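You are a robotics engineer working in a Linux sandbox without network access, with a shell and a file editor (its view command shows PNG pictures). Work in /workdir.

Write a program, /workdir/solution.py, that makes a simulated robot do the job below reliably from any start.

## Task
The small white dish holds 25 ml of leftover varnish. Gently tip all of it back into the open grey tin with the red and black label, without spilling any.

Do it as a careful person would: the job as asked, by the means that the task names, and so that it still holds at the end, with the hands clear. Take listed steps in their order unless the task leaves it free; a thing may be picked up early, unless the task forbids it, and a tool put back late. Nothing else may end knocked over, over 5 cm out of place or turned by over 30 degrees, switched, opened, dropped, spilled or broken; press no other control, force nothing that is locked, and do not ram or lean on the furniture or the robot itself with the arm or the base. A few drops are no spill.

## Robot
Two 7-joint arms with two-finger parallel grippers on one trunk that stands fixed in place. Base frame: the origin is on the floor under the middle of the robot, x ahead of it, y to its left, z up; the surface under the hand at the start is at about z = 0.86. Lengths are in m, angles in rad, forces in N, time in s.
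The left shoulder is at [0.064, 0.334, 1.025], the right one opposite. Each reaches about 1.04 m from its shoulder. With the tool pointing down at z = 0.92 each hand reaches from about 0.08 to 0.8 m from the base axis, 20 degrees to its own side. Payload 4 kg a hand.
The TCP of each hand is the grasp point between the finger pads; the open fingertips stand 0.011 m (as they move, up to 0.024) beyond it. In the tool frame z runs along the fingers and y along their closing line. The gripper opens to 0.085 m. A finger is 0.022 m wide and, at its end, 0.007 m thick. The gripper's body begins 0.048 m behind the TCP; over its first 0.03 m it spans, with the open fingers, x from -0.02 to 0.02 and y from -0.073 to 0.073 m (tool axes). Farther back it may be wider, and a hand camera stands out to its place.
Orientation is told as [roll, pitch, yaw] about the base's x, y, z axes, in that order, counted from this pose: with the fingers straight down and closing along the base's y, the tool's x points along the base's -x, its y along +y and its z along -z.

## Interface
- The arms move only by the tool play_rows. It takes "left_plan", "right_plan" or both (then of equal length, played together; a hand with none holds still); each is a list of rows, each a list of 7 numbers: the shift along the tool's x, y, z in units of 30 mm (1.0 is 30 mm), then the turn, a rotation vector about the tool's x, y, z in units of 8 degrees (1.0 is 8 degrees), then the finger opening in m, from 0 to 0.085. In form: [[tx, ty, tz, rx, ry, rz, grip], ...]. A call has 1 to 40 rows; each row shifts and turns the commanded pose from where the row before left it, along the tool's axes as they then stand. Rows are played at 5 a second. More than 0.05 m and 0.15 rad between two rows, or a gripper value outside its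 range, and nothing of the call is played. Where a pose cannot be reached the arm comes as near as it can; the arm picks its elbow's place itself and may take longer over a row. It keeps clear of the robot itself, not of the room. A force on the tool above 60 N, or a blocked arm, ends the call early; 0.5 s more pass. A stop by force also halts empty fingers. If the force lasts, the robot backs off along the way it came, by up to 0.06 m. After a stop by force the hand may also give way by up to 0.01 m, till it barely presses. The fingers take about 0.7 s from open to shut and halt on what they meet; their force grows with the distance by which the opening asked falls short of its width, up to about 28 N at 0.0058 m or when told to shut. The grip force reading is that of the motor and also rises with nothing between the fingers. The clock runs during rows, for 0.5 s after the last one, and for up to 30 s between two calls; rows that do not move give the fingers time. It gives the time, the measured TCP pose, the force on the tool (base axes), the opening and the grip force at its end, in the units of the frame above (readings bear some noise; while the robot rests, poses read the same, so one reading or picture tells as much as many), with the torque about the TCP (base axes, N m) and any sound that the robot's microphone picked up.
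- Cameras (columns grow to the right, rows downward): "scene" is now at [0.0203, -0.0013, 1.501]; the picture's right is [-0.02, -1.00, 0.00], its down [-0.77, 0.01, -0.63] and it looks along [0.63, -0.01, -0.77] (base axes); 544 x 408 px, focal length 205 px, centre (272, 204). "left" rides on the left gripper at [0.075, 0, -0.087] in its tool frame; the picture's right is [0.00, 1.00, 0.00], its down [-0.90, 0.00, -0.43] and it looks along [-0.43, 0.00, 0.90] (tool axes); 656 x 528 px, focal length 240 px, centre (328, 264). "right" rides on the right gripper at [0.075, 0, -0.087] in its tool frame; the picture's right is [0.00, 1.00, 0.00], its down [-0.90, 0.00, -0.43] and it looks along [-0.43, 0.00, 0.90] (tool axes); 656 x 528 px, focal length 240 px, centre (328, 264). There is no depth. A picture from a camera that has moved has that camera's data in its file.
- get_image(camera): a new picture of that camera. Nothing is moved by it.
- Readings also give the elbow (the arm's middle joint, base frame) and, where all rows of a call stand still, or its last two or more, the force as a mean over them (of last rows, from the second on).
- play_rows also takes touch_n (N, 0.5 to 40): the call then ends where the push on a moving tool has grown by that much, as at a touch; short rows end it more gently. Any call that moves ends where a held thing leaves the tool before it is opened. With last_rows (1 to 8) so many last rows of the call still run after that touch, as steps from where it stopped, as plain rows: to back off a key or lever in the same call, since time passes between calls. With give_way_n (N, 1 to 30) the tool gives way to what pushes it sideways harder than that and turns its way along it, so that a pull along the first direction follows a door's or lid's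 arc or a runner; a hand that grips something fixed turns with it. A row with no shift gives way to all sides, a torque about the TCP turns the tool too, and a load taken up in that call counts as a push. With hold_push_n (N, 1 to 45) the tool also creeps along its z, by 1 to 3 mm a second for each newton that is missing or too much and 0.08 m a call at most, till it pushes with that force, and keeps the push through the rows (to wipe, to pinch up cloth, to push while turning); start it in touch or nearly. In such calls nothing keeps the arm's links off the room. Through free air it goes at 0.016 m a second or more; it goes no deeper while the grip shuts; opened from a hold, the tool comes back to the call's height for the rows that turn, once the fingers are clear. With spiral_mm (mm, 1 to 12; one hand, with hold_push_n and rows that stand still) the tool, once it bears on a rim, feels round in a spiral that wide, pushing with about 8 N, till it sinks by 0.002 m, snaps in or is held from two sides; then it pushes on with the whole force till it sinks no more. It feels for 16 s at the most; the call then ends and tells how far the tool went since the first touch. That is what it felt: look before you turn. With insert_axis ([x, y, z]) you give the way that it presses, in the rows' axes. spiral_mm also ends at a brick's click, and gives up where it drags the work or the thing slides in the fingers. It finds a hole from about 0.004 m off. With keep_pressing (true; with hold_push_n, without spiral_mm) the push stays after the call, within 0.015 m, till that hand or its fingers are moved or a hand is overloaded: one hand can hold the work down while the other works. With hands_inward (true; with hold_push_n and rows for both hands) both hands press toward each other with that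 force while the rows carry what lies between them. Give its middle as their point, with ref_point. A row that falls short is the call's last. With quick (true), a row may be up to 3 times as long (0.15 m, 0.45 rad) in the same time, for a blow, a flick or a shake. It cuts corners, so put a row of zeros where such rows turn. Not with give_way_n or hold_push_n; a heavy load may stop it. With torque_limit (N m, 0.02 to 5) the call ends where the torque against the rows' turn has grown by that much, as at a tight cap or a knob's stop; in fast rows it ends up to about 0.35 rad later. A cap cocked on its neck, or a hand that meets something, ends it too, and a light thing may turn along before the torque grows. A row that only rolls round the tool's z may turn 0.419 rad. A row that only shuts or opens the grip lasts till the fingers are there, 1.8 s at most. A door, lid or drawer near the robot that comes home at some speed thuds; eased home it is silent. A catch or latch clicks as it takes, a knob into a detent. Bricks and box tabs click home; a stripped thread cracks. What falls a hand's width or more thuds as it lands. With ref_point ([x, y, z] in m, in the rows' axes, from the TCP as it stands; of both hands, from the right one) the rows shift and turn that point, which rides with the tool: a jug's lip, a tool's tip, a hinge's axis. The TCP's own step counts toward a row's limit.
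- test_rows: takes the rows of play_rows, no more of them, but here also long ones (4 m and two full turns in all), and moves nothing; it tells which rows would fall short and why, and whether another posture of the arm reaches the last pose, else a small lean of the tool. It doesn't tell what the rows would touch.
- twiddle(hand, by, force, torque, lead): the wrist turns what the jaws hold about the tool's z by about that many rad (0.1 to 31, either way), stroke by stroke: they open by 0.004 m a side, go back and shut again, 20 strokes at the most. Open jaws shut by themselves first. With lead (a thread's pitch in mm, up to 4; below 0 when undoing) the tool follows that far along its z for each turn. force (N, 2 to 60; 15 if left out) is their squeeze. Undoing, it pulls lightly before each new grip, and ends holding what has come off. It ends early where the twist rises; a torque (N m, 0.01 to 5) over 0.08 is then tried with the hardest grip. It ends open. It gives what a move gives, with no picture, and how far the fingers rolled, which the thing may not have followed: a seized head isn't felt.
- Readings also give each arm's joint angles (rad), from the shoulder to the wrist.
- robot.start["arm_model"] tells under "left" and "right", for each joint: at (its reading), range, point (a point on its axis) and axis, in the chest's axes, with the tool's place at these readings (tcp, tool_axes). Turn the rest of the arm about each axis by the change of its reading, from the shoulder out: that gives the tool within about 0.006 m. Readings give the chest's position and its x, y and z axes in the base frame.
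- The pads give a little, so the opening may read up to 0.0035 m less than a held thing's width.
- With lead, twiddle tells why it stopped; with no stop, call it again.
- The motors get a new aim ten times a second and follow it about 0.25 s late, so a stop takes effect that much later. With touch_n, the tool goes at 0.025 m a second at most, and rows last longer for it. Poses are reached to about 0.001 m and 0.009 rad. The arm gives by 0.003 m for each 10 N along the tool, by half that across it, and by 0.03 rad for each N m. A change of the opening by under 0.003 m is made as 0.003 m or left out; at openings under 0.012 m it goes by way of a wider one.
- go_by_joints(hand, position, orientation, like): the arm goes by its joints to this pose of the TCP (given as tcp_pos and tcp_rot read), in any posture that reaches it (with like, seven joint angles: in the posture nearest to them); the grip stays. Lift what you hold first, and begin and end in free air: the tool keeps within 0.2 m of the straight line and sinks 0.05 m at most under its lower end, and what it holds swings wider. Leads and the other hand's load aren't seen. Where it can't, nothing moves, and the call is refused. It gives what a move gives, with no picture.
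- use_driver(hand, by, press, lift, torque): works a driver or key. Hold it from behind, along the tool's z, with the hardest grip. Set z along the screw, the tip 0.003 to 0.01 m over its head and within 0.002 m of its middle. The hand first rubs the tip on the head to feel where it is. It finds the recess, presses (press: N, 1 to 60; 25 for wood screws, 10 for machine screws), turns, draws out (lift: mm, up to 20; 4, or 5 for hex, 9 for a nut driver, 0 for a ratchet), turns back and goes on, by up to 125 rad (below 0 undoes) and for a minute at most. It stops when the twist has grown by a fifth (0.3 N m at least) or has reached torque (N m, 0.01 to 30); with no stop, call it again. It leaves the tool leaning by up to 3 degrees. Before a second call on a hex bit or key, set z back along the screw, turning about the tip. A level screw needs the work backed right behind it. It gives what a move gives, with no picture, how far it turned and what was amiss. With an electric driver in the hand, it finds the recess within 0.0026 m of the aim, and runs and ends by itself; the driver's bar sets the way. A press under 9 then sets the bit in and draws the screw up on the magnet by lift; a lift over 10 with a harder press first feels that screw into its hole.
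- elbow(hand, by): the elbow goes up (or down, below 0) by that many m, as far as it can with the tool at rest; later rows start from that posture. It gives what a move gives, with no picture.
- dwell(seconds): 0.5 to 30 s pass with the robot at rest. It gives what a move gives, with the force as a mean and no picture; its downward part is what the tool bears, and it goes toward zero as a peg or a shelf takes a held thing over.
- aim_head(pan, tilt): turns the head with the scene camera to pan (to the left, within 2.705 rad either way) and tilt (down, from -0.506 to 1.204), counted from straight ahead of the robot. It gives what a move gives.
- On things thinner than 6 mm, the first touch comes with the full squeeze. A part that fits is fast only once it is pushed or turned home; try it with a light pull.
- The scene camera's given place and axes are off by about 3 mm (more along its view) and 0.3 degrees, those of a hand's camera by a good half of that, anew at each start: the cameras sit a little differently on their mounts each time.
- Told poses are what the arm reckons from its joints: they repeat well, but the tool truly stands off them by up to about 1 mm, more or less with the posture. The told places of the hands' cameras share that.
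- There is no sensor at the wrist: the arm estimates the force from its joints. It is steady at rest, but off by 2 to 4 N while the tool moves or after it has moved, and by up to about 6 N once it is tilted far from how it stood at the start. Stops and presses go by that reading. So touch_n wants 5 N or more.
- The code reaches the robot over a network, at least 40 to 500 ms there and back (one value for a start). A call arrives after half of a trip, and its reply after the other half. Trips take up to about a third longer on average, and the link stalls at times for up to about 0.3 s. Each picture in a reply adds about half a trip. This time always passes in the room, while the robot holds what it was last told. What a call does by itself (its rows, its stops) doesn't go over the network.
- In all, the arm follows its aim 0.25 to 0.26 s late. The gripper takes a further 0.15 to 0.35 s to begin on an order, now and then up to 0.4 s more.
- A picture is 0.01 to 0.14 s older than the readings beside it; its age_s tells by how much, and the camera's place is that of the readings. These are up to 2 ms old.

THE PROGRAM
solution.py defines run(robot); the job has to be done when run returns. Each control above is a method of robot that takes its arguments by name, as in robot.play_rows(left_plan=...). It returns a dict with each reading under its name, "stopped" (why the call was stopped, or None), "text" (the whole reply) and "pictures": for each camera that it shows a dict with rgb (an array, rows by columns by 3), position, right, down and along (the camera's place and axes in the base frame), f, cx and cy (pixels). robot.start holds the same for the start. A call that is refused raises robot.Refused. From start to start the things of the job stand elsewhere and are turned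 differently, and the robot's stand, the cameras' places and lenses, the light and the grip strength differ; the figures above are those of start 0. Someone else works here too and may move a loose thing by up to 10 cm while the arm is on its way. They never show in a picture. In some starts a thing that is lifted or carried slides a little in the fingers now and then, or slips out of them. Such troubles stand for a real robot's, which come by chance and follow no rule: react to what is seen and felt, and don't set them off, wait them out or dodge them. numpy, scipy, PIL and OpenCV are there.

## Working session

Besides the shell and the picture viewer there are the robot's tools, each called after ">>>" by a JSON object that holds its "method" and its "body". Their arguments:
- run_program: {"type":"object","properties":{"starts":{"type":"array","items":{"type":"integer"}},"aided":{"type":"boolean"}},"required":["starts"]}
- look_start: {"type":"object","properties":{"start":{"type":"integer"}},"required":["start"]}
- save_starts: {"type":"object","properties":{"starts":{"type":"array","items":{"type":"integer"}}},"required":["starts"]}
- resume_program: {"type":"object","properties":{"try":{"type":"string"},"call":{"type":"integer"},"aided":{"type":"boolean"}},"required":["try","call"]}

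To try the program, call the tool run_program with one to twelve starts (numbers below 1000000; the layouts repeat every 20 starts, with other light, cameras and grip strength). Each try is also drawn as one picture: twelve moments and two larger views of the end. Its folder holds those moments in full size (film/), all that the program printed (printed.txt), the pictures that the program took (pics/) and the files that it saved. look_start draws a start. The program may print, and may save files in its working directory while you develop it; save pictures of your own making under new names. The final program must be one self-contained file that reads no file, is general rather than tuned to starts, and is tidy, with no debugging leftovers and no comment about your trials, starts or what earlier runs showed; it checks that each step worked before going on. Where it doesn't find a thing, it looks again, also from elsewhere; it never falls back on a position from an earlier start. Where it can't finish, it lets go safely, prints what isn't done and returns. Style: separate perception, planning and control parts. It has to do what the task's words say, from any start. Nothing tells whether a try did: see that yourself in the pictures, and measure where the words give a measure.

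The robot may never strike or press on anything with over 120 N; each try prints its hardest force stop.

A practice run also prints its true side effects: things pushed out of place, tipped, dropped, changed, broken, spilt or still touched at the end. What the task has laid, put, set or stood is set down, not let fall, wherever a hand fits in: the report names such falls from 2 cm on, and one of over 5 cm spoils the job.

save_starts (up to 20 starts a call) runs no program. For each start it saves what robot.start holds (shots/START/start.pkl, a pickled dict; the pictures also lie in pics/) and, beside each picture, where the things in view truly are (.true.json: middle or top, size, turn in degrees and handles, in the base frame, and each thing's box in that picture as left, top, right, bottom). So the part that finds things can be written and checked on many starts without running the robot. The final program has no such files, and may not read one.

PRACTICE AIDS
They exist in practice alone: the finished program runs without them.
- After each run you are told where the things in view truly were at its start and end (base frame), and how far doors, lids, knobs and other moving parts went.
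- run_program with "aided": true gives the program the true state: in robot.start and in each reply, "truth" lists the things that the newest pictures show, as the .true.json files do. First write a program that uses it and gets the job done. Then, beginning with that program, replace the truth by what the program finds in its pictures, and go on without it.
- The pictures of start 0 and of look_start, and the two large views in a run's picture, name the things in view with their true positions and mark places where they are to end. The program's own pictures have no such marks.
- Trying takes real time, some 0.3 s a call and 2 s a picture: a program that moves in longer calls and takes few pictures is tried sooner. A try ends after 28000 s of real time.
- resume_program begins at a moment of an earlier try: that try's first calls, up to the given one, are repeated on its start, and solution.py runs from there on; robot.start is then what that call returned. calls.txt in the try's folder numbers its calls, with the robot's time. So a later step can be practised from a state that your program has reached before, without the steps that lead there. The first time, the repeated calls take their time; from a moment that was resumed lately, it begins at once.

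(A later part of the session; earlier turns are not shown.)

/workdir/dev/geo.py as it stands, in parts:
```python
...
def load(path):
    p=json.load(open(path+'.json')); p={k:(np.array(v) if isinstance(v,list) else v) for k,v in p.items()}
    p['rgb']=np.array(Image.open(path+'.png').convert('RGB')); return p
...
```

>>> {"method": "run_program", "body": {"starts": [7,8,10,11,13,14,15,16,18,19], "aided": true}}

```text
start 7: the program ran to its end; ended at 126 s after 49 calls; force stops 0; side effects: none; picture: runs/022_start7/film.png
truly, at the start (base frame, m): glue dish middle [0.515, -0.025, 0.881], turned -13.0 degrees; polyurethane tin middle [0.357, -0.121, 0.926], turned -137.0 degrees; speed dial middle [0.238, 0.053, 1.012], turned to 100.0 degrees (shut 0.0, open 200.0); sander switch middle [0.307, -0.029, 0.999], slid to -0.004 (shut -0.004, open 0.004); clamp trigger middle [0.401, -0.363, 0.948], turned to -0.0 degrees (shut 0.0, open 22.0); clamp release lever middle [0.435, -0.356, 0.948], turned to -0.0 degrees (shut 0.0, open 14.0); green-jawed bar clamp middle [0.345, -0.406, 0.904], turned 70.0 degrees; clamp trigger middle [0.313, -0.379, 0.942], turned to -0.0 degrees (shut 0.0, open 22.0); sliding jaw middle [0.439, -0.393, 0.953], slid to -0.0 (shut -0.04, open 0.15); orbital sander middle [0.255, 0.031, 0.951], turned 128.0 degrees; black-jawed bar clamp middle [0.4, -0.383, 0.915], turned 60.0 degrees; clamp release lever middle [0.346, -0.382, 0.931], turned to -0.0 degrees (shut 0.0, open 14.0); block plane middle [0.3, -0.297, 0.926], turned 33.0 degrees; clamp trigger middle [0.46, -0.323, 0.925], turned to -0.0 degrees (shut 0.0, open 22.0); beer caddy middle [0.392, 0.256, 0.942], turned 32.0 degrees; cardboard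 box lid middle [0.307, -0.3, 0.904], turned to -0.0 degrees (shut 0.0, open 150.0)
truly, at the end (base frame, m): glue dish middle [0.515, -0.025, 0.881], turned -12.0 degrees; polyurethane tin middle [0.357, -0.121, 0.926], turned -137.0 degrees; sander switch middle [0.307, -0.029, 0.999], slid to -0.004 (shut -0.004, open 0.004); black-jawed bar clamp middle [0.491, -0.331, 0.945], turned 79.0 degrees; wood shaving middle [0.553, 0.052, 0.871], turned 175.0 degrees; wood shaving middle [0.418, -0.024, 0.871], turned 120.0 degrees; mains adapter middle [0.632, -0.097, 0.88], turned 82.0 degrees; green-jawed bar clamp middle [0.554, -0.309, 0.913], turned 68.0 degrees; speed dial middle [0.238, 0.053, 1.012], turned to 100.0 degrees (shut 0.0, open 200.0); black-jawed bar clamp middle [0.502, -0.308, 0.895], turned 79.0 degrees; bottle cap middle [0.706, 0.452, 1.09], turned -23.0 degrees; bottle cap middle [0.717, 0.385, 1.09], turned -70.0 degrees; orbital sander middle [0.255, 0.031, 0.951], turned 128.0 degrees; beer caddy middle [0.392, 0.256, 0.942], turned 32.0 degrees; spring clamp handle middle [0.63, -0.161, 0.869], turned to -0.0 degrees (shut 0.0, open 34.0); wood glue bottle middle [0.447, 0.572, 0.974], turned 28.0 degrees
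truly, parts that move: speed dial turns from 0 (shut) to 200 (open) degrees: 100 at the start, 100 to 100 on the way, 100 at the end; sander switch slides from -4 (shut) to 4 (open) mm: -4 at the start, -4 to -4 on the way, -4 at the end; clamp trigger turns from 0 (shut) to 22 (open) degrees: -0 at the start, -0 to -0 on the way, -0 at the end; clamp release lever turns from 0 (shut) to 14 (open) degrees: -0 at the start, -0 to -0 on the way, -0 at the end; clamp trigger turns from 0 (shut) to 22 (open) degrees: -0 at the start, -0 to -0 on the way, -0 at the end; sliding jaw slides from -40 (shut) to 150 (open) mm: -0 at the start, -0 to -0 on the way, 0 at the end; clamp release lever turns from 0 (shut) to 14 (open) degrees: -0 at the start, -0 to -0 on the way, -0 at the end; clamp trigger turns from 0 (shut) to 22 (open) degrees: -0 at the start, -0 to -0 on the way, -0 at the end
Done: the varnish is in the tin and the dish stands in its place.

start 8: the program ran to its end; ended at 118 s after 57 calls; force stops 0; side effects: none; picture: runs/022_start8/film.png
truly, at the start (base frame, m): glue dish middle [0.551, -0.033, 0.881], turned 170.0 degrees; polyurethane tin middle [0.407, -0.121, 0.926], turned -137.0 degrees; speed dial middle [0.288, 0.053, 1.012], turned to 100.0 degrees (shut 0.0, open 200.0); sander switch middle [0.357, -0.03, 0.999], slid to -0.004 (shut -0.004, open 0.004); orbital sander middle [0.305, 0.031, 0.951], turned 128.0 degrees; clamp trigger middle [0.451, -0.363, 0.948], turned to -0.0 degrees (shut 0.0, open 22.0); green-jawed bar clamp middle [0.395, -0.406, 0.904], turned 70.0 degrees; clamp trigger middle [0.363, -0.379, 0.942], turned to -0.0 degrees (shut 0.0, open 22.0); block plane middle [0.35, -0.297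, 0.926], turned 33.0 degrees; clamp release lever middle [0.485, -0.357, 0.948], turned to -0.0 degrees (shut 0.0, open 14.0); clamp release lever middle [0.396, -0.382, 0.931], turned to -0.0 degrees (shut 0.0, open 14.0); cardboard box lid middle [0.357, -0.3, 0.904], turned to -0.0 degrees (shut 0.0, open 150.0); black-jawed bar clamp middle [0.45, -0.383, 0.915], turned 60.0 degrees; sliding jaw middle [0.489, -0.394, 0.953], slid to -0.0 (shut -0.04, open 0.15); dust box middle [0.259, 0.09, 0.912], turned 128.0 degrees; clamp trigger middle [0.51, -0.323, 0.925], turned to -0.0 degrees (shut 0.0, open 22.0)
truly, at the end (base frame, m): glue dish middle [0.549, -0.034, 0.881], turned 161.0 degrees; polyurethane tin middle [0.407, -0.121, 0.926], turned -137.0 degrees; sander switch middle [0.357, -0.03, 0.999], slid to -0.004 (shut -0.004, open 0.004); wood shaving middle [0.468, -0.025, 0.871], turned 120.0 degrees; black-jawed bar clamp middle [0.541, -0.331, 0.945], turned 79.0 degrees; wood shaving middle [0.569, 0.053, 0.869], turned -130.0 degrees; wood shaving middle [0.603, 0.052, 0.871], turned 175.0 degrees; mains adapter middle [0.682, -0.097, 0.88], turned 82.0 degrees; green-jawed bar clamp middle [0.604, -0.309, 0.913], turned 68.0 degrees; black-jawed bar clamp middle [0.552, -0.309, 0.895], turned 79.0 degrees; speed dial middle [0.288, 0.053, 1.012], turned to 100.0 degrees (shut 0.0, open 200.0); orbital sander middle [0.305, 0.031, 0.951], turned 128.0 degrees; plywood work board middle [0.474, 0.1, 0.863], turned 90.0 degrees; spring clamp handle middle [0.68, -0.161, 0.869], turned to -0.0 degrees (shut 0.0, open 34.0); beer caddy middle [0.442, 0.256, 0.942], turned 32.0 degrees; black-jawed bar clamp middle [0.45, -0.383, 0.915], turned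 60.0 degrees
truly, parts that move: speed dial turns from 0 (shut) to 200 (open) degrees: 100 at the start, 100 to 100 on the way, 100 at the end; sander switch slides from -4 (shut) to 4 (open) mm: -4 at the start, -4 to -4 on the way, -4 at the end; clamp trigger turns from 0 (shut) to 22 (open) degrees: -0 at the start, -0 to -0 on the way, -0 at the end; clamp trigger turns from 0 (shut) to 22 (open) degrees: -0 at the start, -0 to -0 on the way, -0 at the end; clamp release lever turns from 0 (shut) to 14 (open) degrees: -0 at the start, -0 to -0 on the way, -0 at the end; clamp release lever turns from 0 (shut) to 14 (open) degrees: -0 at the start, -0 to -0 on the way, -0 at the end; cardboard box lid turns from 0 (shut) to 150 (open) degrees: -0 at the start, -0 to -0 on the way, -0 at the end; sliding jaw slides from -40 (shut) to 150 (open) mm: -0 at the start, -0 to -0 on the way, -0 at the end
Done: the varnish is in the tin and the dish stands in its place.

start 10: the program ran to its end; ended at 117 s after 49 calls; force stops 0; side effects: none; picture: runs/022_start10/film.png
truly, at the start (base frame, m): glue dish middle [0.561, -0.056, 0.881], turned -142.0 degrees; polyurethane tin middle [0.407, -0.121, 0.926], turned -137.0 degrees; speed dial middle [0.288, 0.053, 1.012], turned to 100.0 degrees (shut 0.0, open 200.0); sander switch middle [0.357, -0.029, 0.999], slid to -0.004 (shut -0.004, open 0.004); orbital sander middle [0.305, 0.031, 0.951], turned 128.0 degrees; dust box middle [0.259, 0.09, 0.912], turned 128.0 degrees; beer caddy middle [0.442, 0.256, 0.942], turned 32.0 degrees; sanding pad middle [0.325, 0.005, 0.872], turned to 0.0 degrees (shut 0.0, open 360.0); block plane middle [0.35, -0.297, 0.926], turned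 33.0 degrees; clamp trigger middle [0.363, -0.379, 0.942], turned to -0.0 degrees (shut 0.0, open 22.0); green-jawed bar clamp middle [0.395, -0.406, 0.904], turned 70.0 degrees; wood shaving middle [0.468, -0.024, 0.871], turned 120.0 degrees; cardboard box lid middle [0.357, -0.3, 0.904], turned to -0.0 degrees (shut 0.0, open 150.0); plywood work board middle [0.474, 0.1, 0.863], turned 90.0 degrees; clamp trigger middle [0.451, -0.363, 0.948], turned to -0.0 degrees (shut 0.0, open 22.0); clamp release lever middle [0.396, -0.382, 0.931], turned to -0.0 degrees (shut 0.0, open 14.0)
truly, at the end (base frame, m): glue dish middle [0.561, -0.057, 0.881], turned -142.0 degrees; polyurethane tin middle [0.407, -0.121, 0.926], turned -137.0 degrees; glue cap middle [0.497, 0.572, 1.097], turned 28.0 degrees; sander switch middle [0.357, -0.029, 0.999], slid to -0.004 (shut -0.004, open 0.004); black-jawed bar clamp middle [0.541, -0.331, 0.945], turned 79.0 degrees; green-jawed bar clamp middle [0.604, -0.309, 0.913], turned 68.0 degrees; mains adapter middle [0.682, -0.097, 0.88], turned 82.0 degrees; black-jawed bar clamp middle [0.552, -0.308, 0.895], turned 79.0 degrees; wood shaving middle [0.468, -0.024, 0.871], turned 120.0 degrees; wood shaving middle [0.569, 0.054, 0.869], turned -130.0 degrees; wood shaving middle [0.603, 0.052, 0.871], turned 175.0 degrees; speed dial middle [0.288, 0.053, 1.012], turned to 100.0 degrees (shut 0.0, open 200.0); orbital sander middle [0.305, 0.031, 0.951], turned 128.0 degrees; spring clamp handle middle [0.68, -0.161, 0.869], turned to -0.0 degrees (shut 0.0, open 34.0); black-jawed bar clamp middle [0.45, -0.383, 0.915], turned 60.0 degrees; beer caddy middle [0.442, 0.256, 0.942], turned 32.0 degrees
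truly, parts that move: speed dial turns from 0 (shut) to 200 (open) degrees: 100 at the start, 100 to 100 on the way, 100 at the end; sander switch slides from -4 (shut) to 4 (open) mm: -4 at the start, -4 to -4 on the way, -4 at the end; sanding pad turns from 0 (shut) to 360 (open) degrees: 0 at the start, 0 to 0 on the way, 0 at the end; clamp trigger turns from 0 (shut) to 22 (open) degrees: -0 at the start, -0 to -0 on the way, -0 at the end; cardboard box lid turns from 0 (shut) to 150 (open) degrees: -0 at the start, -0 to -0 on the way, -0 at the end; clamp trigger turns from 0 (shut) to 22 (open) degrees: -0 at the start, -0 to -0 on the way, -0 at the end; clamp release lever turns from 0 (shut) to 14 (open) degrees: -0 at the start, -0 to -0 on the way, -0 at the end; clamp release lever turns from 0 (shut) to 14 (open) degrees: -0 at the start, -0 to -0 on the way, -0 at the end
Done: the varnish is in the tin and the dish stands in its place.

start 11: the program ran to its end; ended at 116 s after 51 calls; force stops 0; side effects: none; picture: runs/022_start11/film.png
truly, at the start (base frame, m): glue dish middle [0.521, -0.056, 0.881], turned 140.0 degrees; polyurethane tin middle [0.357, -0.121, 0.926], turned -137.0 degrees; speed dial middle [0.238, 0.053, 1.012], turned to 100.0 degrees (shut 0.0, open 200.0); sander switch middle [0.307, -0.029, 0.999], slid to -0.004 (shut -0.004, open 0.004); orbital sander middle [0.255, 0.031, 0.951], turned 128.0 degrees; beer caddy middle [0.392, 0.256, 0.942], turned 32.0 degrees; dust box middle [0.209, 0.09, 0.912], turned 128.0 degrees; block plane middle [0.3, -0.297, 0.926], turned 33.0 degrees; green-jawed bar clamp middle [0.345, -0.406, 0.904], turned 70.0 degrees; clamp trigger middle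 [0.313, -0.379, 0.942], turned to -0.0 degrees (shut 0.0, open 22.0); clamp trigger middle [0.401, -0.363, 0.948], turned to -0.0 degrees (shut 0.0, open 22.0); plywood work board middle [0.424, 0.1, 0.863], turned 90.0 degrees; wood shaving middle [0.418, -0.024, 0.871], turned 120.0 degrees; sanding pad middle [0.275, 0.005, 0.872], turned to 0.0 degrees (shut 0.0, open 360.0); cardboard box lid middle [0.307, -0.3, 0.904], turned to -0.0 degrees (shut 0.0, open 150.0); clamp release lever middle [0.435, -0.356, 0.948], turned to -0.0 degrees (shut 0.0, open 14.0)
truly, at the end (base frame, m): glue dish middle [0.52, -0.054, 0.881], turned 130.0 degrees; polyurethane tin middle [0.357, -0.121, 0.926], turned -137.0 degrees; sander switch middle [0.307, -0.029, 0.999], slid to -0.004 (shut -0.004, open 0.004); black-jawed bar clamp middle [0.491, -0.331, 0.945], turned 79.0 degrees; green-jawed bar clamp middle [0.554, -0.309, 0.913], turned 68.0 degrees; mains adapter middle [0.632, -0.097, 0.88], turned 82.0 degrees; black-jawed bar clamp middle [0.502, -0.308, 0.895], turned 79.0 degrees; wood shaving middle [0.418, -0.024, 0.871], turned 120.0 degrees; wood shaving middle [0.553, 0.052, 0.871], turned 175.0 degrees; wood shaving middle [0.519, 0.054, 0.869], turned -130.0 degrees; bottle cap middle [0.706, 0.452, 1.09], turned -23.0 degrees; bottle cap middle [0.717, 0.385, 1.09], turned -70.0 degrees; spring clamp handle middle [0.63, -0.161, 0.869], turned to -0.0 degrees (shut 0.0, open 34.0); beer caddy middle [0.392, 0.256, 0.942], turned 32.0 degrees; speed dial middle [0.238, 0.053, 1.012], turned to 100.0 degrees (shut 0.0, open 200.0); black-jawed bar clamp middle [0.4, -0.383, 0.915], turned 60.0 degrees
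truly, parts that move: speed dial turns from 0 (shut) to 200 (open) degrees: 100 at the start, 100 to 100 on the way, 100 at the end; sander switch slides from -4 (shut) to 4 (open) mm: -4 at the start, -4 to -4 on the way, -4 at the end; clamp trigger turns from 0 (shut) to 22 (open) degrees: -0 at the start, -0 to -0 on the way, -0 at the end; clamp trigger turns from 0 (shut) to 22 (open) degrees: -0 at the start, -0 to -0 on the way, -0 at the end; sanding pad turns from 0 (shut) to 360 (open) degrees: 0 at the start, 0 to 0 on the way, 0 at the end; cardboard box lid turns from 0 (shut) to 150 (open) degrees: -0 at the start, -0 to -0 on the way, -0 at the end; clamp release lever turns from 0 (shut) to 14 (open) degrees: -0 at the start, -0 to -0 on the way, -0 at the end; clamp release lever turns from 0 (shut) to 14 (open) degrees: -0 at the start, -0 to -0 on the way, -0 at the end
Done: the varnish is in the tin and the dish stands in its place.

start 13: the program ran to its end; ended at 154 s after 55 calls; force stops 0; side effects: none; picture: runs/022_start13/film.png
truly, at the start (base frame, m): glue dish middle [0.491, -0.068, 0.881], turned 114.0 degrees; polyurethane tin middle [0.357, -0.121, 0.926], turned -137.0 degrees; speed dial middle [0.238, 0.053, 1.012], turned to 100.0 degrees (shut 0.0, open 200.0); sander switch middle [0.307, -0.029, 0.999], slid to -0.004 (shut -0.004, open 0.004); orbital sander middle [0.255, 0.031, 0.951], turned 128.0 degrees; beer caddy middle [0.392, 0.256, 0.942], turned 32.0 degrees; dust box middle [0.209, 0.09, 0.912], turned 128.0 degrees; plywood work board middle [0.424, 0.1, 0.863], turned 90.0 degrees; wood shaving middle [0.418, -0.024, 0.871], turned 120.0 degrees; sanding pad middle [0.275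, 0.005, 0.872], turned to 0.0 degrees (shut 0.0, open 360.0); block plane middle [0.3, -0.297, 0.926], turned 33.0 degrees; clamp trigger middle [0.313, -0.379, 0.942], turned to -0.0 degrees (shut 0.0, open 22.0); green-jawed bar clamp middle [0.345, -0.406, 0.904], turned 70.0 degrees; clamp trigger middle [0.401, -0.363, 0.948], turned to -0.0 degrees (shut 0.0, open 22.0); cardboard box lid middle [0.307, -0.3, 0.904], turned to -0.0 degrees (shut 0.0, open 150.0); clamp release lever middle [0.346, -0.382, 0.931], turned to -0.0 degrees (shut 0.0, open 14.0)
truly, at the end (base frame, m): glue dish middle [0.492, -0.069, 0.881], turned 109.0 degrees; polyurethane tin middle [0.357, -0.121, 0.926], turned -137.0 degrees; sander switch middle [0.307, -0.029, 0.999], slid to -0.004 (shut -0.004, open 0.004); black-jawed bar clamp middle [0.491, -0.331, 0.945], turned 79.0 degrees; wood shaving middle [0.418, -0.024, 0.871], turned 120.0 degrees; green-jawed bar clamp middle [0.554, -0.309, 0.913], turned 68.0 degrees; black-jawed bar clamp middle [0.502, -0.308, 0.895], turned 79.0 degrees; mains adapter middle [0.632, -0.097, 0.88], turned 82.0 degrees; wood shaving middle [0.519, 0.054, 0.869], turned -130.0 degrees; wood shaving middle [0.553, 0.052, 0.871], turned 175.0 degrees; glue cap middle [0.447, 0.572, 1.097], turned 28.0 degrees; wood shaving middle [0.616, -0.018, 0.863], turned -20.0 degrees; orbital sander middle [0.255, 0.031, 0.951], turned 128.0 degrees; black-jawed bar clamp middle [0.4, -0.383, 0.915], turned 60.0 degrees; spring clamp handle middle [0.63, -0.161, 0.869], turned to -0.0 degrees (shut 0.0, open 34.0); speed dial middle [0.238, 0.053, 1.012], turned to 100.0 degrees (shut 0.0, open 200.0)
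truly, parts that move: speed dial turns from 0 (shut) to 200 (open) degrees: 100 at the start, 100 to 100 on the way, 100 at the end; sander switch slides from -4 (shut) to 4 (open) mm: -4 at the start, -4 to -4 on the way, -4 at the end; sanding pad turns from 0 (shut) to 360 (open) degrees: 0 at the start, 0 to 0 on the way, 0 at the end; clamp trigger turns from 0 (shut) to 22 (open) degrees: -0 at the start, -0 to -0 on the way, -0 at the end; clamp trigger turns from 0 (shut) to 22 (open) degrees: -0 at the start, -0 to -0 on the way, -0 at the end; cardboard box lid turns from 0 (shut) to 150 (open) degrees: -0 at the start, -0 to -0 on the way, -0 at the end; clamp release lever turns from 0 (shut) to 14 (open) degrees: -0 at the start, -0 to -0 on the way, -0 at the end; clamp release lever turns from 0 (shut) to 14 (open) degrees: -0 at the start, -0 to -0 on the way, -0 at the end
Done: the varnish is in the tin and the dish stands in its place.

start 14: the program ran to its end; ended at 112 s after 49 calls; force stops 0; side effects: none; picture: runs/022_start14/film.png
truly, at the start (base frame, m): glue dish middle [0.533, -0.037, 0.881], turned -109.0 degrees; polyurethane tin middle [0.357, -0.121, 0.926], turned -137.0 degrees; sander switch middle [0.307, -0.03, 0.999], slid to -0.004 (shut -0.004, open 0.004); speed dial middle [0.238, 0.053, 1.012], turned to 100.0 degrees (shut 0.0, open 200.0); clamp trigger middle [0.401, -0.363, 0.948], turned to -0.0 degrees (shut 0.0, open 22.0); clamp release lever middle [0.435, -0.357, 0.948], turned to -0.0 degrees (shut 0.0, open 14.0); green-jawed bar clamp middle [0.345, -0.406, 0.904], turned 70.0 degrees; orbital sander middle [0.255, 0.031, 0.951], turned 128.0 degrees; sliding jaw middle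 [0.439, -0.394, 0.953], slid to -0.0 (shut -0.04, open 0.15); clamp trigger middle [0.313, -0.379, 0.942], turned to -0.0 degrees (shut 0.0, open 22.0); black-jawed bar clamp middle [0.4, -0.383, 0.915], turned 60.0 degrees; clamp release lever middle [0.346, -0.382, 0.931], turned to -0.0 degrees (shut 0.0, open 14.0); block plane middle [0.3, -0.297, 0.926], turned 33.0 degrees; clamp trigger middle [0.46, -0.323, 0.925], turned to -0.0 degrees (shut 0.0, open 22.0); black-jawed bar clamp middle [0.49, -0.331, 0.945], turned 79.0 degrees; cardboard box lid middle [0.307, -0.3, 0.904], turned to -0.0 degrees (shut 0.0, open 150.0)
truly, at the end (base frame, m): glue dish middle [0.531, -0.038, 0.881], turned -103.0 degrees; polyurethane tin middle [0.357, -0.121, 0.926], turned -137.0 degrees; sander switch middle [0.307, -0.03, 0.999], slid to -0.004 (shut -0.004, open 0.004); black-jawed bar clamp middle [0.491, -0.331, 0.945], turned 79.0 degrees; mains adapter middle [0.632, -0.097, 0.88], turned 82.0 degrees; green-jawed bar clamp middle [0.554, -0.309, 0.913], turned 68.0 degrees; wood shaving middle [0.553, 0.052, 0.871], turned 175.0 degrees; wood shaving middle [0.519, 0.053, 0.869], turned -130.0 degrees; wood shaving middle [0.418, -0.025, 0.871], turned 120.0 degrees; black-jawed bar clamp middle [0.502, -0.309, 0.895], turned 79.0 degrees; bottle cap middle [0.706, 0.451, 1.09], turned -23.0 degrees; bottle cap middle [0.717, 0.385, 1.09], turned -70.0 degrees; spring clamp handle middle [0.63, -0.161, 0.869], turned to -0.0 degrees (shut 0.0, open 34.0); beer caddy middle [0.392, 0.256, 0.942], turned 32.0 degrees; barrel plug middle [0.697, -0.054, 0.864], turned 100.0 degrees; speed dial middle [0.238, 0.053, 1.012], turned to 100.0 degrees (shut 0.0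, open 200.0)
truly, parts that move: sander switch slides from -4 (shut) to 4 (open) mm: -4 at the start, -4 to -4 on the way, -4 at the end; speed dial turns from 0 (shut) to 200 (open) degrees: 100 at the start, 100 to 100 on the way, 100 at the end; clamp trigger turns from 0 (shut) to 22 (open) degrees: -0 at the start, -0 to -0 on the way, -0 at the end; clamp release lever turns from 0 (shut) to 14 (open) degrees: -0 at the start, -0 to -0 on the way, -0 at the end; sliding jaw slides from -40 (shut) to 150 (open) mm: -0 at the start, -0 to -0 on the way, 0 at the end; clamp trigger turns from 0 (shut) to 22 (open) degrees: -0 at the start, -0 to -0 on the way, -0 at the end; clamp release lever turns from 0 (shut) to 14 (open) degrees: -0 at the start, -0 to -0 on the way, -0 at the end; clamp trigger turns from 0 (shut) to 22 (open) degrees: -0 at the start, -0 to -0 on the way, -0 at the end
Done: the varnish is in the tin and the dish stands in its place.

start 15: the program ran to its end; ended at 128 s after 65 calls; force stops 0; side effects: none; picture: runs/022_start15/film.png
truly, at the start (base frame, m): glue dish middle [0.545, -0.059, 0.881], turned 160.0 degrees; polyurethane tin middle [0.407, -0.121, 0.926], turned -137.0 degrees; speed dial middle [0.288, 0.053, 1.012], turned to 100.0 degrees (shut 0.0, open 200.0); sander switch middle [0.357, -0.029, 0.999], slid to -0.004 (shut -0.004, open 0.004); orbital sander middle [0.305, 0.031, 0.951], turned 128.0 degrees; block plane middle [0.35, -0.297, 0.926], turned 33.0 degrees; dust box middle [0.259, 0.09, 0.912], turned 128.0 degrees; beer caddy middle [0.442, 0.256, 0.942], turned 32.0 degrees; green-jawed bar clamp middle [0.395, -0.406, 0.904], turned 70.0 degrees; cardboard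 box lid middle [0.357, -0.3, 0.904], turned to -0.0 degrees (shut 0.0, open 150.0); clamp trigger middle [0.363, -0.379, 0.942], turned to -0.0 degrees (shut 0.0, open 22.0); clamp trigger middle [0.451, -0.363, 0.948], turned to -0.0 degrees (shut 0.0, open 22.0); clamp release lever middle [0.396, -0.382, 0.931], turned to -0.0 degrees (shut 0.0, open 14.0); black-jawed bar clamp middle [0.45, -0.383, 0.915], turned 60.0 degrees; sanding pad middle [0.325, 0.005, 0.872], turned to 0.0 degrees (shut 0.0, open 360.0); clamp release lever middle [0.485, -0.356, 0.948], turned to -0.0 degrees (shut 0.0, open 14.0)
truly, at the end (base frame, m): glue dish middle [0.541, -0.064, 0.881], turned 161.0 degrees; polyurethane tin middle [0.407, -0.121, 0.926], turned -137.0 degrees; sander switch middle [0.357, -0.029, 0.999], slid to -0.004 (shut -0.004, open 0.004); black-jawed bar clamp middle [0.541, -0.331, 0.945], turned 79.0 degrees; wood shaving middle [0.468, -0.024, 0.871], turned 120.0 degrees; green-jawed bar clamp middle [0.604, -0.309, 0.913], turned 68.0 degrees; black-jawed bar clamp middle [0.552, -0.308, 0.895], turned 79.0 degrees; mains adapter middle [0.682, -0.097, 0.88], turned 82.0 degrees; wood shaving middle [0.569, 0.054, 0.869], turned -130.0 degrees; wood shaving middle [0.603, 0.052, 0.871], turned 175.0 degrees; spring clamp handle middle [0.68, -0.161, 0.869], turned to -0.0 degrees (shut 0.0, open 34.0); orbital sander middle [0.305, 0.031, 0.951], turned 128.0 degrees; black-jawed bar clamp middle [0.45, -0.383, 0.915], turned 60.0 degrees; speed dial middle [0.288, 0.053, 1.012], turned to 100.0 degrees (shut 0.0, open 200.0); spring clamp middle [0.698, -0.183, 0.869], turned -145.0 degrees; plywood work board middle [0.474, 0.1, 0.863], turned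 90.0 degrees
truly, parts that move: speed dial turns from 0 (shut) to 200 (open) degrees: 100 at the start, 100 to 100 on the way, 100 at the end; sander switch slides from -4 (shut) to 4 (open) mm: -4 at the start, -4 to -4 on the way, -4 at the end; cardboard box lid turns from 0 (shut) to 150 (open) degrees: -0 at the start, -0 to -0 on the way, -0 at the end; clamp trigger turns from 0 (shut) to 22 (open) degrees: -0 at the start, -0 to -0 on the way, -0 at the end; clamp trigger turns from 0 (shut) to 22 (open) degrees: -0 at the start, -0 to -0 on the way, -0 at the end; clamp release lever turns from 0 (shut) to 14 (open) degrees: -0 at the start, -0 to -0 on the way, -0 at the end; sanding pad turns from 0 (shut) to 360 (open) degrees: 0 at the start, 0 to 0 on the way, 0 at the end; clamp release lever turns from 0 (shut) to 14 (open) degrees: -0 at the start, -0 to -0 on the way, -0 at the end
Done: the varnish is in the tin and the dish stands in its place.

start 16: the program ran to its end; ended at 121 s after 49 calls; force stops 0; side effects: none; picture: runs/022_start16/film.png
truly, at the start (base frame, m): glue dish middle [0.519, -0.036, 0.881], turned 63.0 degrees; polyurethane tin middle [0.357, -0.121, 0.926], turned -137.0 degrees; speed dial middle [0.238, 0.053, 1.012], turned to 100.0 degrees (shut 0.0, open 200.0); sander switch middle [0.307, -0.029, 0.999], slid to -0.004 (shut -0.004, open 0.004); clamp trigger middle [0.401, -0.363, 0.948], turned to -0.0 degrees (shut 0.0, open 22.0); clamp release lever middle [0.435, -0.356, 0.948], turned to -0.0 degrees (shut 0.0, open 14.0); green-jawed bar clamp middle [0.345, -0.406, 0.904], turned 70.0 degrees; orbital sander middle [0.255, 0.031, 0.951], turned 128.0 degrees; black-jawed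 bar clamp middle [0.4, -0.383, 0.915], turned 60.0 degrees; sliding jaw middle [0.439, -0.393, 0.953], slid to -0.0 (shut -0.04, open 0.15); clamp trigger middle [0.46, -0.323, 0.925], turned to -0.0 degrees (shut 0.0, open 22.0); black-jawed bar clamp middle [0.491, -0.331, 0.945], turned 79.0 degrees; clamp trigger middle [0.313, -0.379, 0.942], turned to -0.0 degrees (shut 0.0, open 22.0); beer caddy middle [0.392, 0.256, 0.942], turned 32.0 degrees; block plane middle [0.3, -0.297, 0.926], turned 33.0 degrees; clamp release lever middle [0.346, -0.382, 0.931], turned to -0.0 degrees (shut 0.0, open 14.0)
truly, at the end (base frame, m): glue dish middle [0.52, -0.036, 0.881], turned 63.0 degrees; polyurethane tin middle [0.357, -0.121, 0.926], turned -137.0 degrees; sander switch middle [0.307, -0.029, 0.999], slid to -0.004 (shut -0.004, open 0.004); black-jawed bar clamp middle [0.491, -0.331, 0.945], turned 79.0 degrees; mains adapter middle [0.632, -0.097, 0.88], turned 82.0 degrees; green-jawed bar clamp middle [0.554, -0.309, 0.913], turned 68.0 degrees; wood shaving middle [0.553, 0.052, 0.871], turned 175.0 degrees; wood shaving middle [0.519, 0.054, 0.869], turned -130.0 degrees; wood shaving middle [0.418, -0.024, 0.871], turned 120.0 degrees; black-jawed bar clamp middle [0.502, -0.308, 0.895], turned 79.0 degrees; bottle cap middle [0.706, 0.452, 1.09], turned -23.0 degrees; bottle cap middle [0.717, 0.385, 1.09], turned -70.0 degrees; speed dial middle [0.238, 0.053, 1.012], turned to 100.0 degrees (shut 0.0, open 200.0); orbital sander middle [0.255, 0.031, 0.951], turned 128.0 degrees; beer caddy middle [0.392, 0.256, 0.942], turned 32.0 degrees; spring clamp handle middle [0.63, -0.161, 0.869], turned to -0.0 degrees (shut 0.0, open 34.0)
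truly, parts that move: speed dial turns from 0 (shut) to 200 (open) degrees: 100 at the start, 100 to 100 on the way, 100 at the end; sander switch slides from -4 (shut) to 4 (open) mm: -4 at the start, -4 to -4 on the way, -4 at the end; clamp trigger turns from 0 (shut) to 22 (open) degrees: -0 at the start, -0 to -0 on the way, -0 at the end; clamp release lever turns from 0 (shut) to 14 (open) degrees: -0 at the start, -0 to -0 on the way, -0 at the end; sliding jaw slides from -40 (shut) to 150 (open) mm: -0 at the start, -0 to -0 on the way, 0 at the end; clamp trigger turns from 0 (shut) to 22 (open) degrees: -0 at the start, -0 to -0 on the way, -0 at the end; clamp trigger turns from 0 (shut) to 22 (open) degrees: -0 at the start, -0 to -0 on the way, -0 at the end; clamp release lever turns from 0 (shut) to 14 (open) degrees: -0 at the start, -0 to -0 on the way, -0 at the end
Done: the varnish is in the tin and the dish stands in its place.

start 18: the program ran to its end; ended at 117 s after 49 calls; force stops 0; side effects: none; picture: runs/022_start18/film.png
truly, at the start (base frame, m): glue dish middle [0.495, -0.071, 0.881], turned -157.0 degrees; polyurethane tin middle [0.357, -0.121, 0.926], turned -137.0 degrees; speed dial middle [0.238, 0.053, 1.012], turned to 100.0 degrees (shut 0.0, open 200.0); sander switch middle [0.307, -0.029, 0.999], slid to -0.004 (shut -0.004, open 0.004); clamp trigger middle [0.401, -0.363, 0.948], turned to -0.0 degrees (shut 0.0, open 22.0); clamp release lever middle [0.435, -0.356, 0.948], turned to -0.0 degrees (shut 0.0, open 14.0); green-jawed bar clamp middle [0.345, -0.406, 0.904], turned 70.0 degrees; orbital sander middle [0.255, 0.031, 0.951], turned 128.0 degrees; sliding jaw middle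 [0.439, -0.393, 0.953], slid to -0.0 (shut -0.04, open 0.15); black-jawed bar clamp middle [0.4, -0.383, 0.915], turned 60.0 degrees; clamp trigger middle [0.313, -0.379, 0.942], turned to -0.0 degrees (shut 0.0, open 22.0); beer caddy middle [0.392, 0.256, 0.942], turned 32.0 degrees; clamp trigger middle [0.46, -0.323, 0.925], turned to -0.0 degrees (shut 0.0, open 22.0); clamp release lever middle [0.346, -0.382, 0.931], turned to -0.0 degrees (shut 0.0, open 14.0); block plane middle [0.3, -0.297, 0.926], turned 33.0 degrees; black-jawed bar clamp middle [0.491, -0.331, 0.945], turned 79.0 degrees
truly, at the end (base frame, m): glue dish middle [0.495, -0.07, 0.881], turned -157.0 degrees; polyurethane tin middle [0.357, -0.121, 0.926], turned -137.0 degrees; sander switch middle [0.307, -0.029, 0.999], slid to -0.004 (shut -0.004, open 0.004); black-jawed bar clamp middle [0.491, -0.331, 0.945], turned 79.0 degrees; green-jawed bar clamp middle [0.554, -0.309, 0.913], turned 68.0 degrees; black-jawed bar clamp middle [0.502, -0.308, 0.895], turned 79.0 degrees; wood shaving middle [0.418, -0.024, 0.871], turned 120.0 degrees; mains adapter middle [0.632, -0.097, 0.88], turned 82.0 degrees; wood shaving middle [0.553, 0.052, 0.871], turned 175.0 degrees; speed dial middle [0.238, 0.053, 1.012], turned to 100.0 degrees (shut 0.0, open 200.0); black-jawed bar clamp middle [0.4, -0.383, 0.915], turned 60.0 degrees; bottle cap middle [0.706, 0.452, 1.09], turned -23.0 degrees; orbital sander middle [0.255, 0.031, 0.951], turned 128.0 degrees; bottle cap middle [0.717, 0.385, 1.09], turned -70.0 degrees; spring clamp handle middle [0.63, -0.161, 0.869], turned to -0.0 degrees (shut 0.0, open 34.0); beer caddy middle [0.392, 0.256, 0.942], turned 32.0 degrees
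truly, parts that move: speed dial turns from 0 (shut) to 200 (open) degrees: 100 at the start, 100 to 100 on the way, 100 at the end; sander switch slides from -4 (shut) to 4 (open) mm: -4 at the start, -4 to -4 on the way, -4 at the end; clamp trigger turns from 0 (shut) to 22 (open) degrees: -0 at the start, -0 to -0 on the way, -0 at the end; clamp release lever turns from 0 (shut) to 14 (open) degrees: -0 at the start, -0 to -0 on the way, -0 at the end; sliding jaw slides from -40 (shut) to 150 (open) mm: -0 at the start, -0 to -0 on the way, 0 at the end; clamp trigger turns from 0 (shut) to 22 (open) degrees: -0 at the start, -0 to -0 on the way, -0 at the end; clamp trigger turns from 0 (shut) to 22 (open) degrees: -0 at the start, -0 to -0 on the way, -0 at the end; clamp release lever turns from 0 (shut) to 14 (open) degrees: -0 at the start, -0 to -0 on the way, -0 at the end
Done: the varnish is in the tin and the dish stands in its place.

start 19: the program ran to its end; ended at 133 s after 53 calls; force stops 0; side effects: none; picture: runs/022_start19/film.png
truly, at the start (base frame, m): glue dish middle [0.514, -0.055, 0.881], turned 101.0 degrees; polyurethane tin middle [0.357, -0.121, 0.926], turned -137.0 degrees; speed dial middle [0.238, 0.053, 1.012], turned to 100.0 degrees (shut 0.0, open 200.0); sander switch middle [0.307, -0.029, 0.999], slid to -0.004 (shut -0.004, open 0.004); orbital sander middle [0.255, 0.031, 0.951], turned 128.0 degrees; beer caddy middle [0.392, 0.256, 0.942], turned 32.0 degrees; green-jawed bar clamp middle [0.345, -0.406, 0.904], turned 70.0 degrees; block plane middle [0.3, -0.297, 0.926], turned 33.0 degrees; black-jawed bar clamp middle [0.4, -0.383, 0.915], turned 60.0 degrees; clamp trigger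 middle [0.401, -0.363, 0.948], turned to -0.0 degrees (shut 0.0, open 22.0); cardboard box lid middle [0.307, -0.3, 0.904], turned to -0.0 degrees (shut 0.0, open 150.0); clamp trigger middle [0.313, -0.379, 0.942], turned to -0.0 degrees (shut 0.0, open 22.0); black-jawed bar clamp middle [0.491, -0.331, 0.945], turned 79.0 degrees; clamp release lever middle [0.435, -0.356, 0.948], turned to -0.0 degrees (shut 0.0, open 14.0); dust box middle [0.209, 0.09, 0.912], turned 128.0 degrees; clamp release lever middle [0.346, -0.382, 0.931], turned to -0.0 degrees (shut 0.0, open 14.0)
truly, at the end (base frame, m): glue dish middle [0.517, -0.051, 0.881], turned 105.0 degrees; polyurethane tin middle [0.357, -0.121, 0.926], turned -137.0 degrees; sander switch middle [0.307, -0.029, 0.999], slid to -0.004 (shut -0.004, open 0.004); black-jawed bar clamp middle [0.491, -0.331, 0.945], turned 79.0 degrees; green-jawed bar clamp middle [0.554, -0.309, 0.913], turned 68.0 degrees; mains adapter middle [0.632, -0.097, 0.88], turned 82.0 degrees; black-jawed bar clamp middle [0.502, -0.308, 0.895], turned 79.0 degrees; wood shaving middle [0.418, -0.024, 0.871], turned 120.0 degrees; wood shaving middle [0.519, 0.054, 0.869], turned -130.0 degrees; wood shaving middle [0.553, 0.052, 0.871], turned 175.0 degrees; bottle cap middle [0.706, 0.452, 1.09], turned -23.0 degrees; bottle cap middle [0.717, 0.385, 1.09], turned -70.0 degrees; speed dial middle [0.238, 0.053, 1.012], turned to 100.0 degrees (shut 0.0, open 200.0); orbital sander middle [0.255, 0.031, 0.951], turned 128.0 degrees; spring clamp handle middle [0.63, -0.161, 0.869], turned to -0.0 degrees (shut 0.0, open 34.0); beer caddy middle [0.392, 0.256, 0.942], turned 32.0 degrees
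truly, parts that move: speed dial turns from 0 (shut) to 200 (open) degrees: 100 at the start, 100 to 100 on the way, 100 at the end; sander switch slides from -4 (shut) to 4 (open) mm: -4 at the start, -4 to -4 on the way, -4 at the end; clamp trigger turns from 0 (shut) to 22 (open) degrees: -0 at the start, -0 to -0 on the way, -0 at the end; cardboard box lid turns from 0 (shut) to 150 (open) degrees: -0 at the start, -0 to -0 on the way, -0 at the end; clamp trigger turns from 0 (shut) to 22 (open) degrees: -0 at the start, -0 to -0 on the way, -0 at the end; clamp release lever turns from 0 (shut) to 14 (open) degrees: -0 at the start, -0 to -0 on the way, -0 at the end; clamp release lever turns from 0 (shut) to 14 (open) degrees: -0 at the start, -0 to -0 on the way, -0 at the end; clamp trigger turns from 0 (shut) to 22 (open) degrees: -0 at the start, -0 to -0 on the way, -0 at the end
Done: the varnish is in the tin and the dish stands in its place.
```

```bash
cd /workdir && python3 dev/sum.py 022; for s in 8 11 13 15 19; do echo "-- $s"; grep -E 'see_grip|set_down' runs/022_start$s/log.txt | grep -o -E '^ *[0-9]+ +[0-9.]+|g[0-9.]+ F|y-?[0-9.]+ t[0-9]+ rel\[[^]]*\]' | paste - - - ; done
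```

```text
== runs/022_start7
   PLAN [ 36. -30. -44.] dish [515.7 -22.2 895.3] tin [ 357.6 -117.9  986.3] top 1.02 clear [25. 25.]
   TIN True [ 1.7 -0.8  0. ] support 1.00 rays 54
   grips [0.1 0.1 0.1] 1.00 [ 0.3 3.1 -1. ] 0.95 [ 0.6 3. -0.9] 0.98 [-0.2 3.2 -0.7] 1.00 [ 0.3 3.1 -0.7] 0.00
   test_rows 1 tilts ['0', '0', '1', '10', '0'] mingap 67.2
== runs/022_start8
   PLAN [ 30. -70. -68.] dish [550.8 -31.9 899.4] tin [ 406.6 -119.7  990.2] top 1.024 clear [25. 24.]
   TIN True [ 1.3 -0.2  0. ] support 1.00 rays 56
   grips [-0.6 -0.3 0.3] 0.99 [ 0.3 0.9 -0.1] 0.97 [ 0. 0.8 -0.5] 1.00 [-0.7 1.1 -0.6] 1.00 [-1.3 -1.1 2.8] 0.00
   test_rows 9 tilts ['0', '0', '0', '8', '9'] mingap 65.2
== runs/022_start10
   PLAN [ 36. -60. -58.] dish [562.  -56.1 895.8] tin [ 407.9 -120.5  987.1] top 1.02 clear [25. 25.]
   TIN True [ 0.4 -1.9  0. ] support 1.00 rays 54
   grips [0.7 0.6 1.4] 0.94 [1.2 0.4 1.3] 0.94 [1.2 0.6 1.6] 1.00 [1.3 0.4 1.2] 1.00 [1.1 0.2 1.6] 0.00
   test_rows 1 tilts ['0', '0', '1', '10', '0'] mingap 66.9
== runs/022_start11
   PLAN [ 36. -50. -54.] dish [521.8 -54.3 893. ] tin [ 357.7 -119.3  983.4] top 1.016 clear [25. 25.]
   TIN True [ 0.6 -1.2  0. ] support 1.00 rays 53
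   grips [-0.5 -0.3 -2.2] 0.84 [ 0.1 1.6 -3.2] 0.80 [ 0. 1.3 -2.6] 1.00 [-1.1 1.1 -3.2] 1.00 [-1.1 1.2 -3. ] 0.00
   test_rows 3 tilts ['0', '0', '0', '7', '3'] mingap 66.0
== runs/022_start13
   PLAN [ 30. 160. -44.] dish [491.8 -70.  894.7] tin [ 357.8 -123.1  985.2] top 1.02 clear [19. 25.]
   TIN True [-1.9  0.1  0. ] support 1.00 rays 55
   grips [ 0.4 1. -0.3] 0.77 [-0.1 -1.4 -0.7] 1.00 [-0.1 -1.3 -0.8] 0.79 [ 0.9 -2.6 -0.5] 0.97 [ 1.1 -2.1 -0.7] 0.00
   test_rows 3 tilts ['0', '0', '0', '10', '0'] mingap 66.1
== runs/022_start14
   PLAN [ 42. -20. -44.] dish [531.7 -37.3 891.9] tin [ 356.2 -122.1  983. ] top 1.016 clear [25. 25.]
   TIN True [0.5 0.4 0. ] support 1.00 rays 49
   grips [ 0. -0.4 -1.6] 0.99 [ 0. -0.8 -2.3] 1.00 [ 0.1 -1.2 -2. ] 1.00 [ 0.5 -0.7 -2.2] 1.00 [-0.6 -0.3 -2.1] 0.00
   test_rows 1 tilts ['0', '0', '0', '10', '3'] mingap 66.8
== runs/022_start15
   PLAN [ 24. -90. -59.] dish [546.9 -61.4 899.2] tin [ 409.1 -123.4  990.5] top 1.024 clear [23. 24.]
   TIN True [-1.9 -0.1  0. ] support 1.00 rays 57
   grips [-0.6 -0.9 1.3] 0.41 [ 0.1 -0.6 0.8] 0.18 [ 0.3 -0.8 0.7] 0.70 [-0.2 -1.7 1.1] 0.94 [-0.6 -2.8 0.2] 0.01
   test_rows 17 tilts ['0', '0', '1', '9', '8'] mingap 64.1
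== runs/022_start16
   PLAN [ 36. -50. -44.] dish [517.6 -37.3 893.5] tin [ 355.8 -122.7  985.1] top 1.02 clear [25. 25.]
   TIN True [-0.4  0.9  0. ] support 1.00 rays 53
   grips [0.2 0.4 0.1] 0.65 [ 1. -1.2 -0.8] 0.56 [ 0.9 -1.5 -0.7] 0.91 [ 0.6 -1.6 -0.1] 1.00 [ 0.8 -1.3 -0.2] 0.00
   test_rows 1 tilts ['0', '0', '0', '9', '1'] mingap 67.2
== runs/022_start18
   PLAN [ 24. -10. -45.] dish [498.9 -73.7 898.1] tin [ 360.3 -123.4  987.8] top 1.024 clear [16. 23.]
   TIN True [-3.7 -0.6  0. ] support 1.00 rays 56
   grips [-0.5 -0.2 -0.2] 0.97 [-0.5 -3.2 -1.2] 0.93 [-0. -2.9 -0.9] 0.96 [-0.6 -2.7 -0.4] 0.98 [-0.2 -2.2 -0.9] 0.00
   test_rows 1 tilts ['0', '0', '1', '11', '1'] mingap 67.2
== runs/022_start19
   PLAN [ 36. -50. -54.] dish [513.9 -55.  898.5] tin [ 357.3 -121.   989.4] top 1.024 clear [25. 24.]
   TIN True [-0.4 -0.6  0. ] support 1.00 rays 53
   grips [ 1.1 0.4 -0.7] 0.93 [ 1.4 -0.2 -1.2] 0.93 [ 1.3 -0.3 -1.4] 0.97 [ 0.9 -0.3 -0.8] 1.00 [-0.2 0.9 2.2] 0.00
   test_rows 5 tilts ['0', '0', '0', '10', '8'] mingap 64.3
-- 8
 35   50.1	g85.2 F	y170.0 t0 rel[-8.5, 1.1, 11.4]
 38   54.3	g67.2 F	y170.0 t0 rel[-8.4, 0.0, 11.9]
 40   59.0	g67.2 F	y170.0 t0 rel[-7.8, -0.4, 11.9]
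 44   68.4	g66.0 F	y165.0 t8 rel[-8.3, -0.5, 12.2]
 49   91.8	g65.2 F	y164.0 t9 rel[-6.8, 1.8, 7.8]
 52  105.8	g65.2 F	y162.0 t9 rel[-6.4, 2.1, 8.0]
 53  109.5	g65.2 F	y162.0 t9 rel[-6.6, 1.9, 8.3]
 54  110.7	g85.2 F	y161.0 t0 rel[-8.3, 4.1, 11.8]
-- 11
 29   47.7	g85.1 F	y140.0 t0 rel[-8.1, 1.5, 5.2]
 32   52.0	g67.2 F	y140.0 t0 rel[-8.0, -0.5, 5.2]
 34   56.9	g67.2 F	y140.0 t0 rel[-8.1, 0.7, 5.7]
 38   66.8	g66.7 F	y133.0 t7 rel[-8.9, 0.1, 5.6]
 43   90.2	g66.7 F	y132.0 t3 rel[-8.8, -0.2, 5.9]
 46  104.8	g66.0 F	y131.0 t4 rel[-9.9, 0.6, 4.3]
 47  108.5	g66.0 F	y131.0 t3 rel[-10.0, 0.1, 4.0]
 48  110.0	g85.1 F	y130.0 t0 rel[-11.8, -0.5, 5.1]
-- 13
 29   53.9	g85.1 F	y114.0 t0 rel[-7.2, -2.6, 7.1]
 32   58.4	g66.8 F	y114.0 t0 rel[-7.6, -0.4, 7.0]
 34   63.3	g66.8 F	y114.0 t0 rel[-7.9, -0.4, 6.6]
 40   89.3	g66.8 F	y-91.0 t10 rel[-7.0, -0.2, 7.4]
 45  112.8	g66.8 F	y-91.0 t0 rel[-6.4, 0.3, 7.5]
 50  143.4	g66.1 F	y110.0 t3 rel[-7.8, 0.5, 5.4]
 51  147.3	g66.1 F	y110.0 t3 rel[-7.7, 0.1, 5.5]
 52  148.5	g85.1 F	y109.0 t0 rel[-8.5, -0.9, 6.2]
-- 15
 43   58.0	g85.1 F	y160.0 t0 rel[-8.8, 0.0, 10.7]
 46   62.8	g67.1 F	y160.0 t0 rel[-8.0, -0.3, 11.5]
 48   67.8	g67.1 F	y161.0 t1 rel[-8.6, 0.1, 11.3]
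 52   77.6	g66.4 F	y-163.0 t9 rel[-9.0, 0.4, 10.5]
 57  101.7	g65.2 F	y-163.0 t8 rel[-8.0, 2.4, 9.9]
 60  116.1	g64.1 F	y164.0 t22 rel[-4.2, 3.9, 4.7]
 61  120.0	g64.1 F	y164.0 t22 rel[-5.1, 4.0, 4.6]
 62  121.3	g84.8 F	y161.0 t0 rel[-5.0, 5.9, 14.4]
-- 19
 31   57.9	g85.2 F	y101.0 t0 rel[-8.9, -0.9, 10.2]
 34   63.0	g66.5 F	y101.0 t0 rel[-8.7, -0.5, 10.9]
 36   68.6	g66.5 F	y101.0 t0 rel[-8.5, -0.4, 10.2]
 40   79.5	g66.5 F	y97.0 t10 rel[-9.3, -0.6, 10.5]
 45  104.3	g65.3 F	y100.0 t8 rel[-8.0, -2.5, 6.7]
 48  120.5	g64.3 F	y105.0 t14 rel[-6.8, -4.0, 4.2]
 49  124.4	g64.3 F	y105.0 t14 rel[-7.7, -3.4, 3.9]
 50  125.9	g84.7 F	y105.0 t0 rel[-10.8, -5.5, 9.0]
```

```bash
cd /workdir && cat dev/pk.py && python3 - <<'EOF'
import pickle
d=pickle.load(open('runs/022_start15/057.pkl','rb'))
print([t for t in d['truth'] if 'dish' in t['name']])
EOF
python3 dev/pk.py 1.3 3 170 200 490 500 runs/022_start15/048.pkl runs/022_start15/052.pkl runs/022_start15/057.pkl runs/021_start0/036.pkl runs/022_start19/045.pkl runs/022_start8/049.pkl
```

```text
import sys,pickle,numpy as np,cv2
from PIL import Image
# usage: pk.py scale cols x0 y0 x1 y1 files...
sc=float(sys.argv[1]); cols=int(sys.argv[2]); x0,y0,x1,y1=map(int,sys.argv[3:7]); ims=[]
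for f in sys.argv[7:]:
    if f.endswith('.png'): im=np.array(Image.open(f).convert('RGB'))
    else: im=list(pickle.load(open(f,'rb'))['pictures'].values())[0]['rgb']
    im=cv2.resize(np.ascontiguousarray(im[y0:y1,x0:x1]),None,fx=sc,fy=sc,interpolation=cv2.INTER_CUBIC)
    cv2.putText(im,f.split('/')[-1][:-4],(3,14),0,0.5,(0,255,0),1); ims.append(im)
while len(ims)%cols: ims.append(np.zeros_like(ims[0]))
Image.fromarray(np.vstack([np.hstack(ims[i:i+cols]) for i in range(0,len(ims),cols)])).save('pics/a.png')
[{'name': 'glue dish', 'centre': [0.388, -0.093, 1.024], 'size': [0.068, 0.066, 0.031], 'yaw': -163.0, 'tilt': 8, 'foot_top_z': [1.002, 1.046]}]
```

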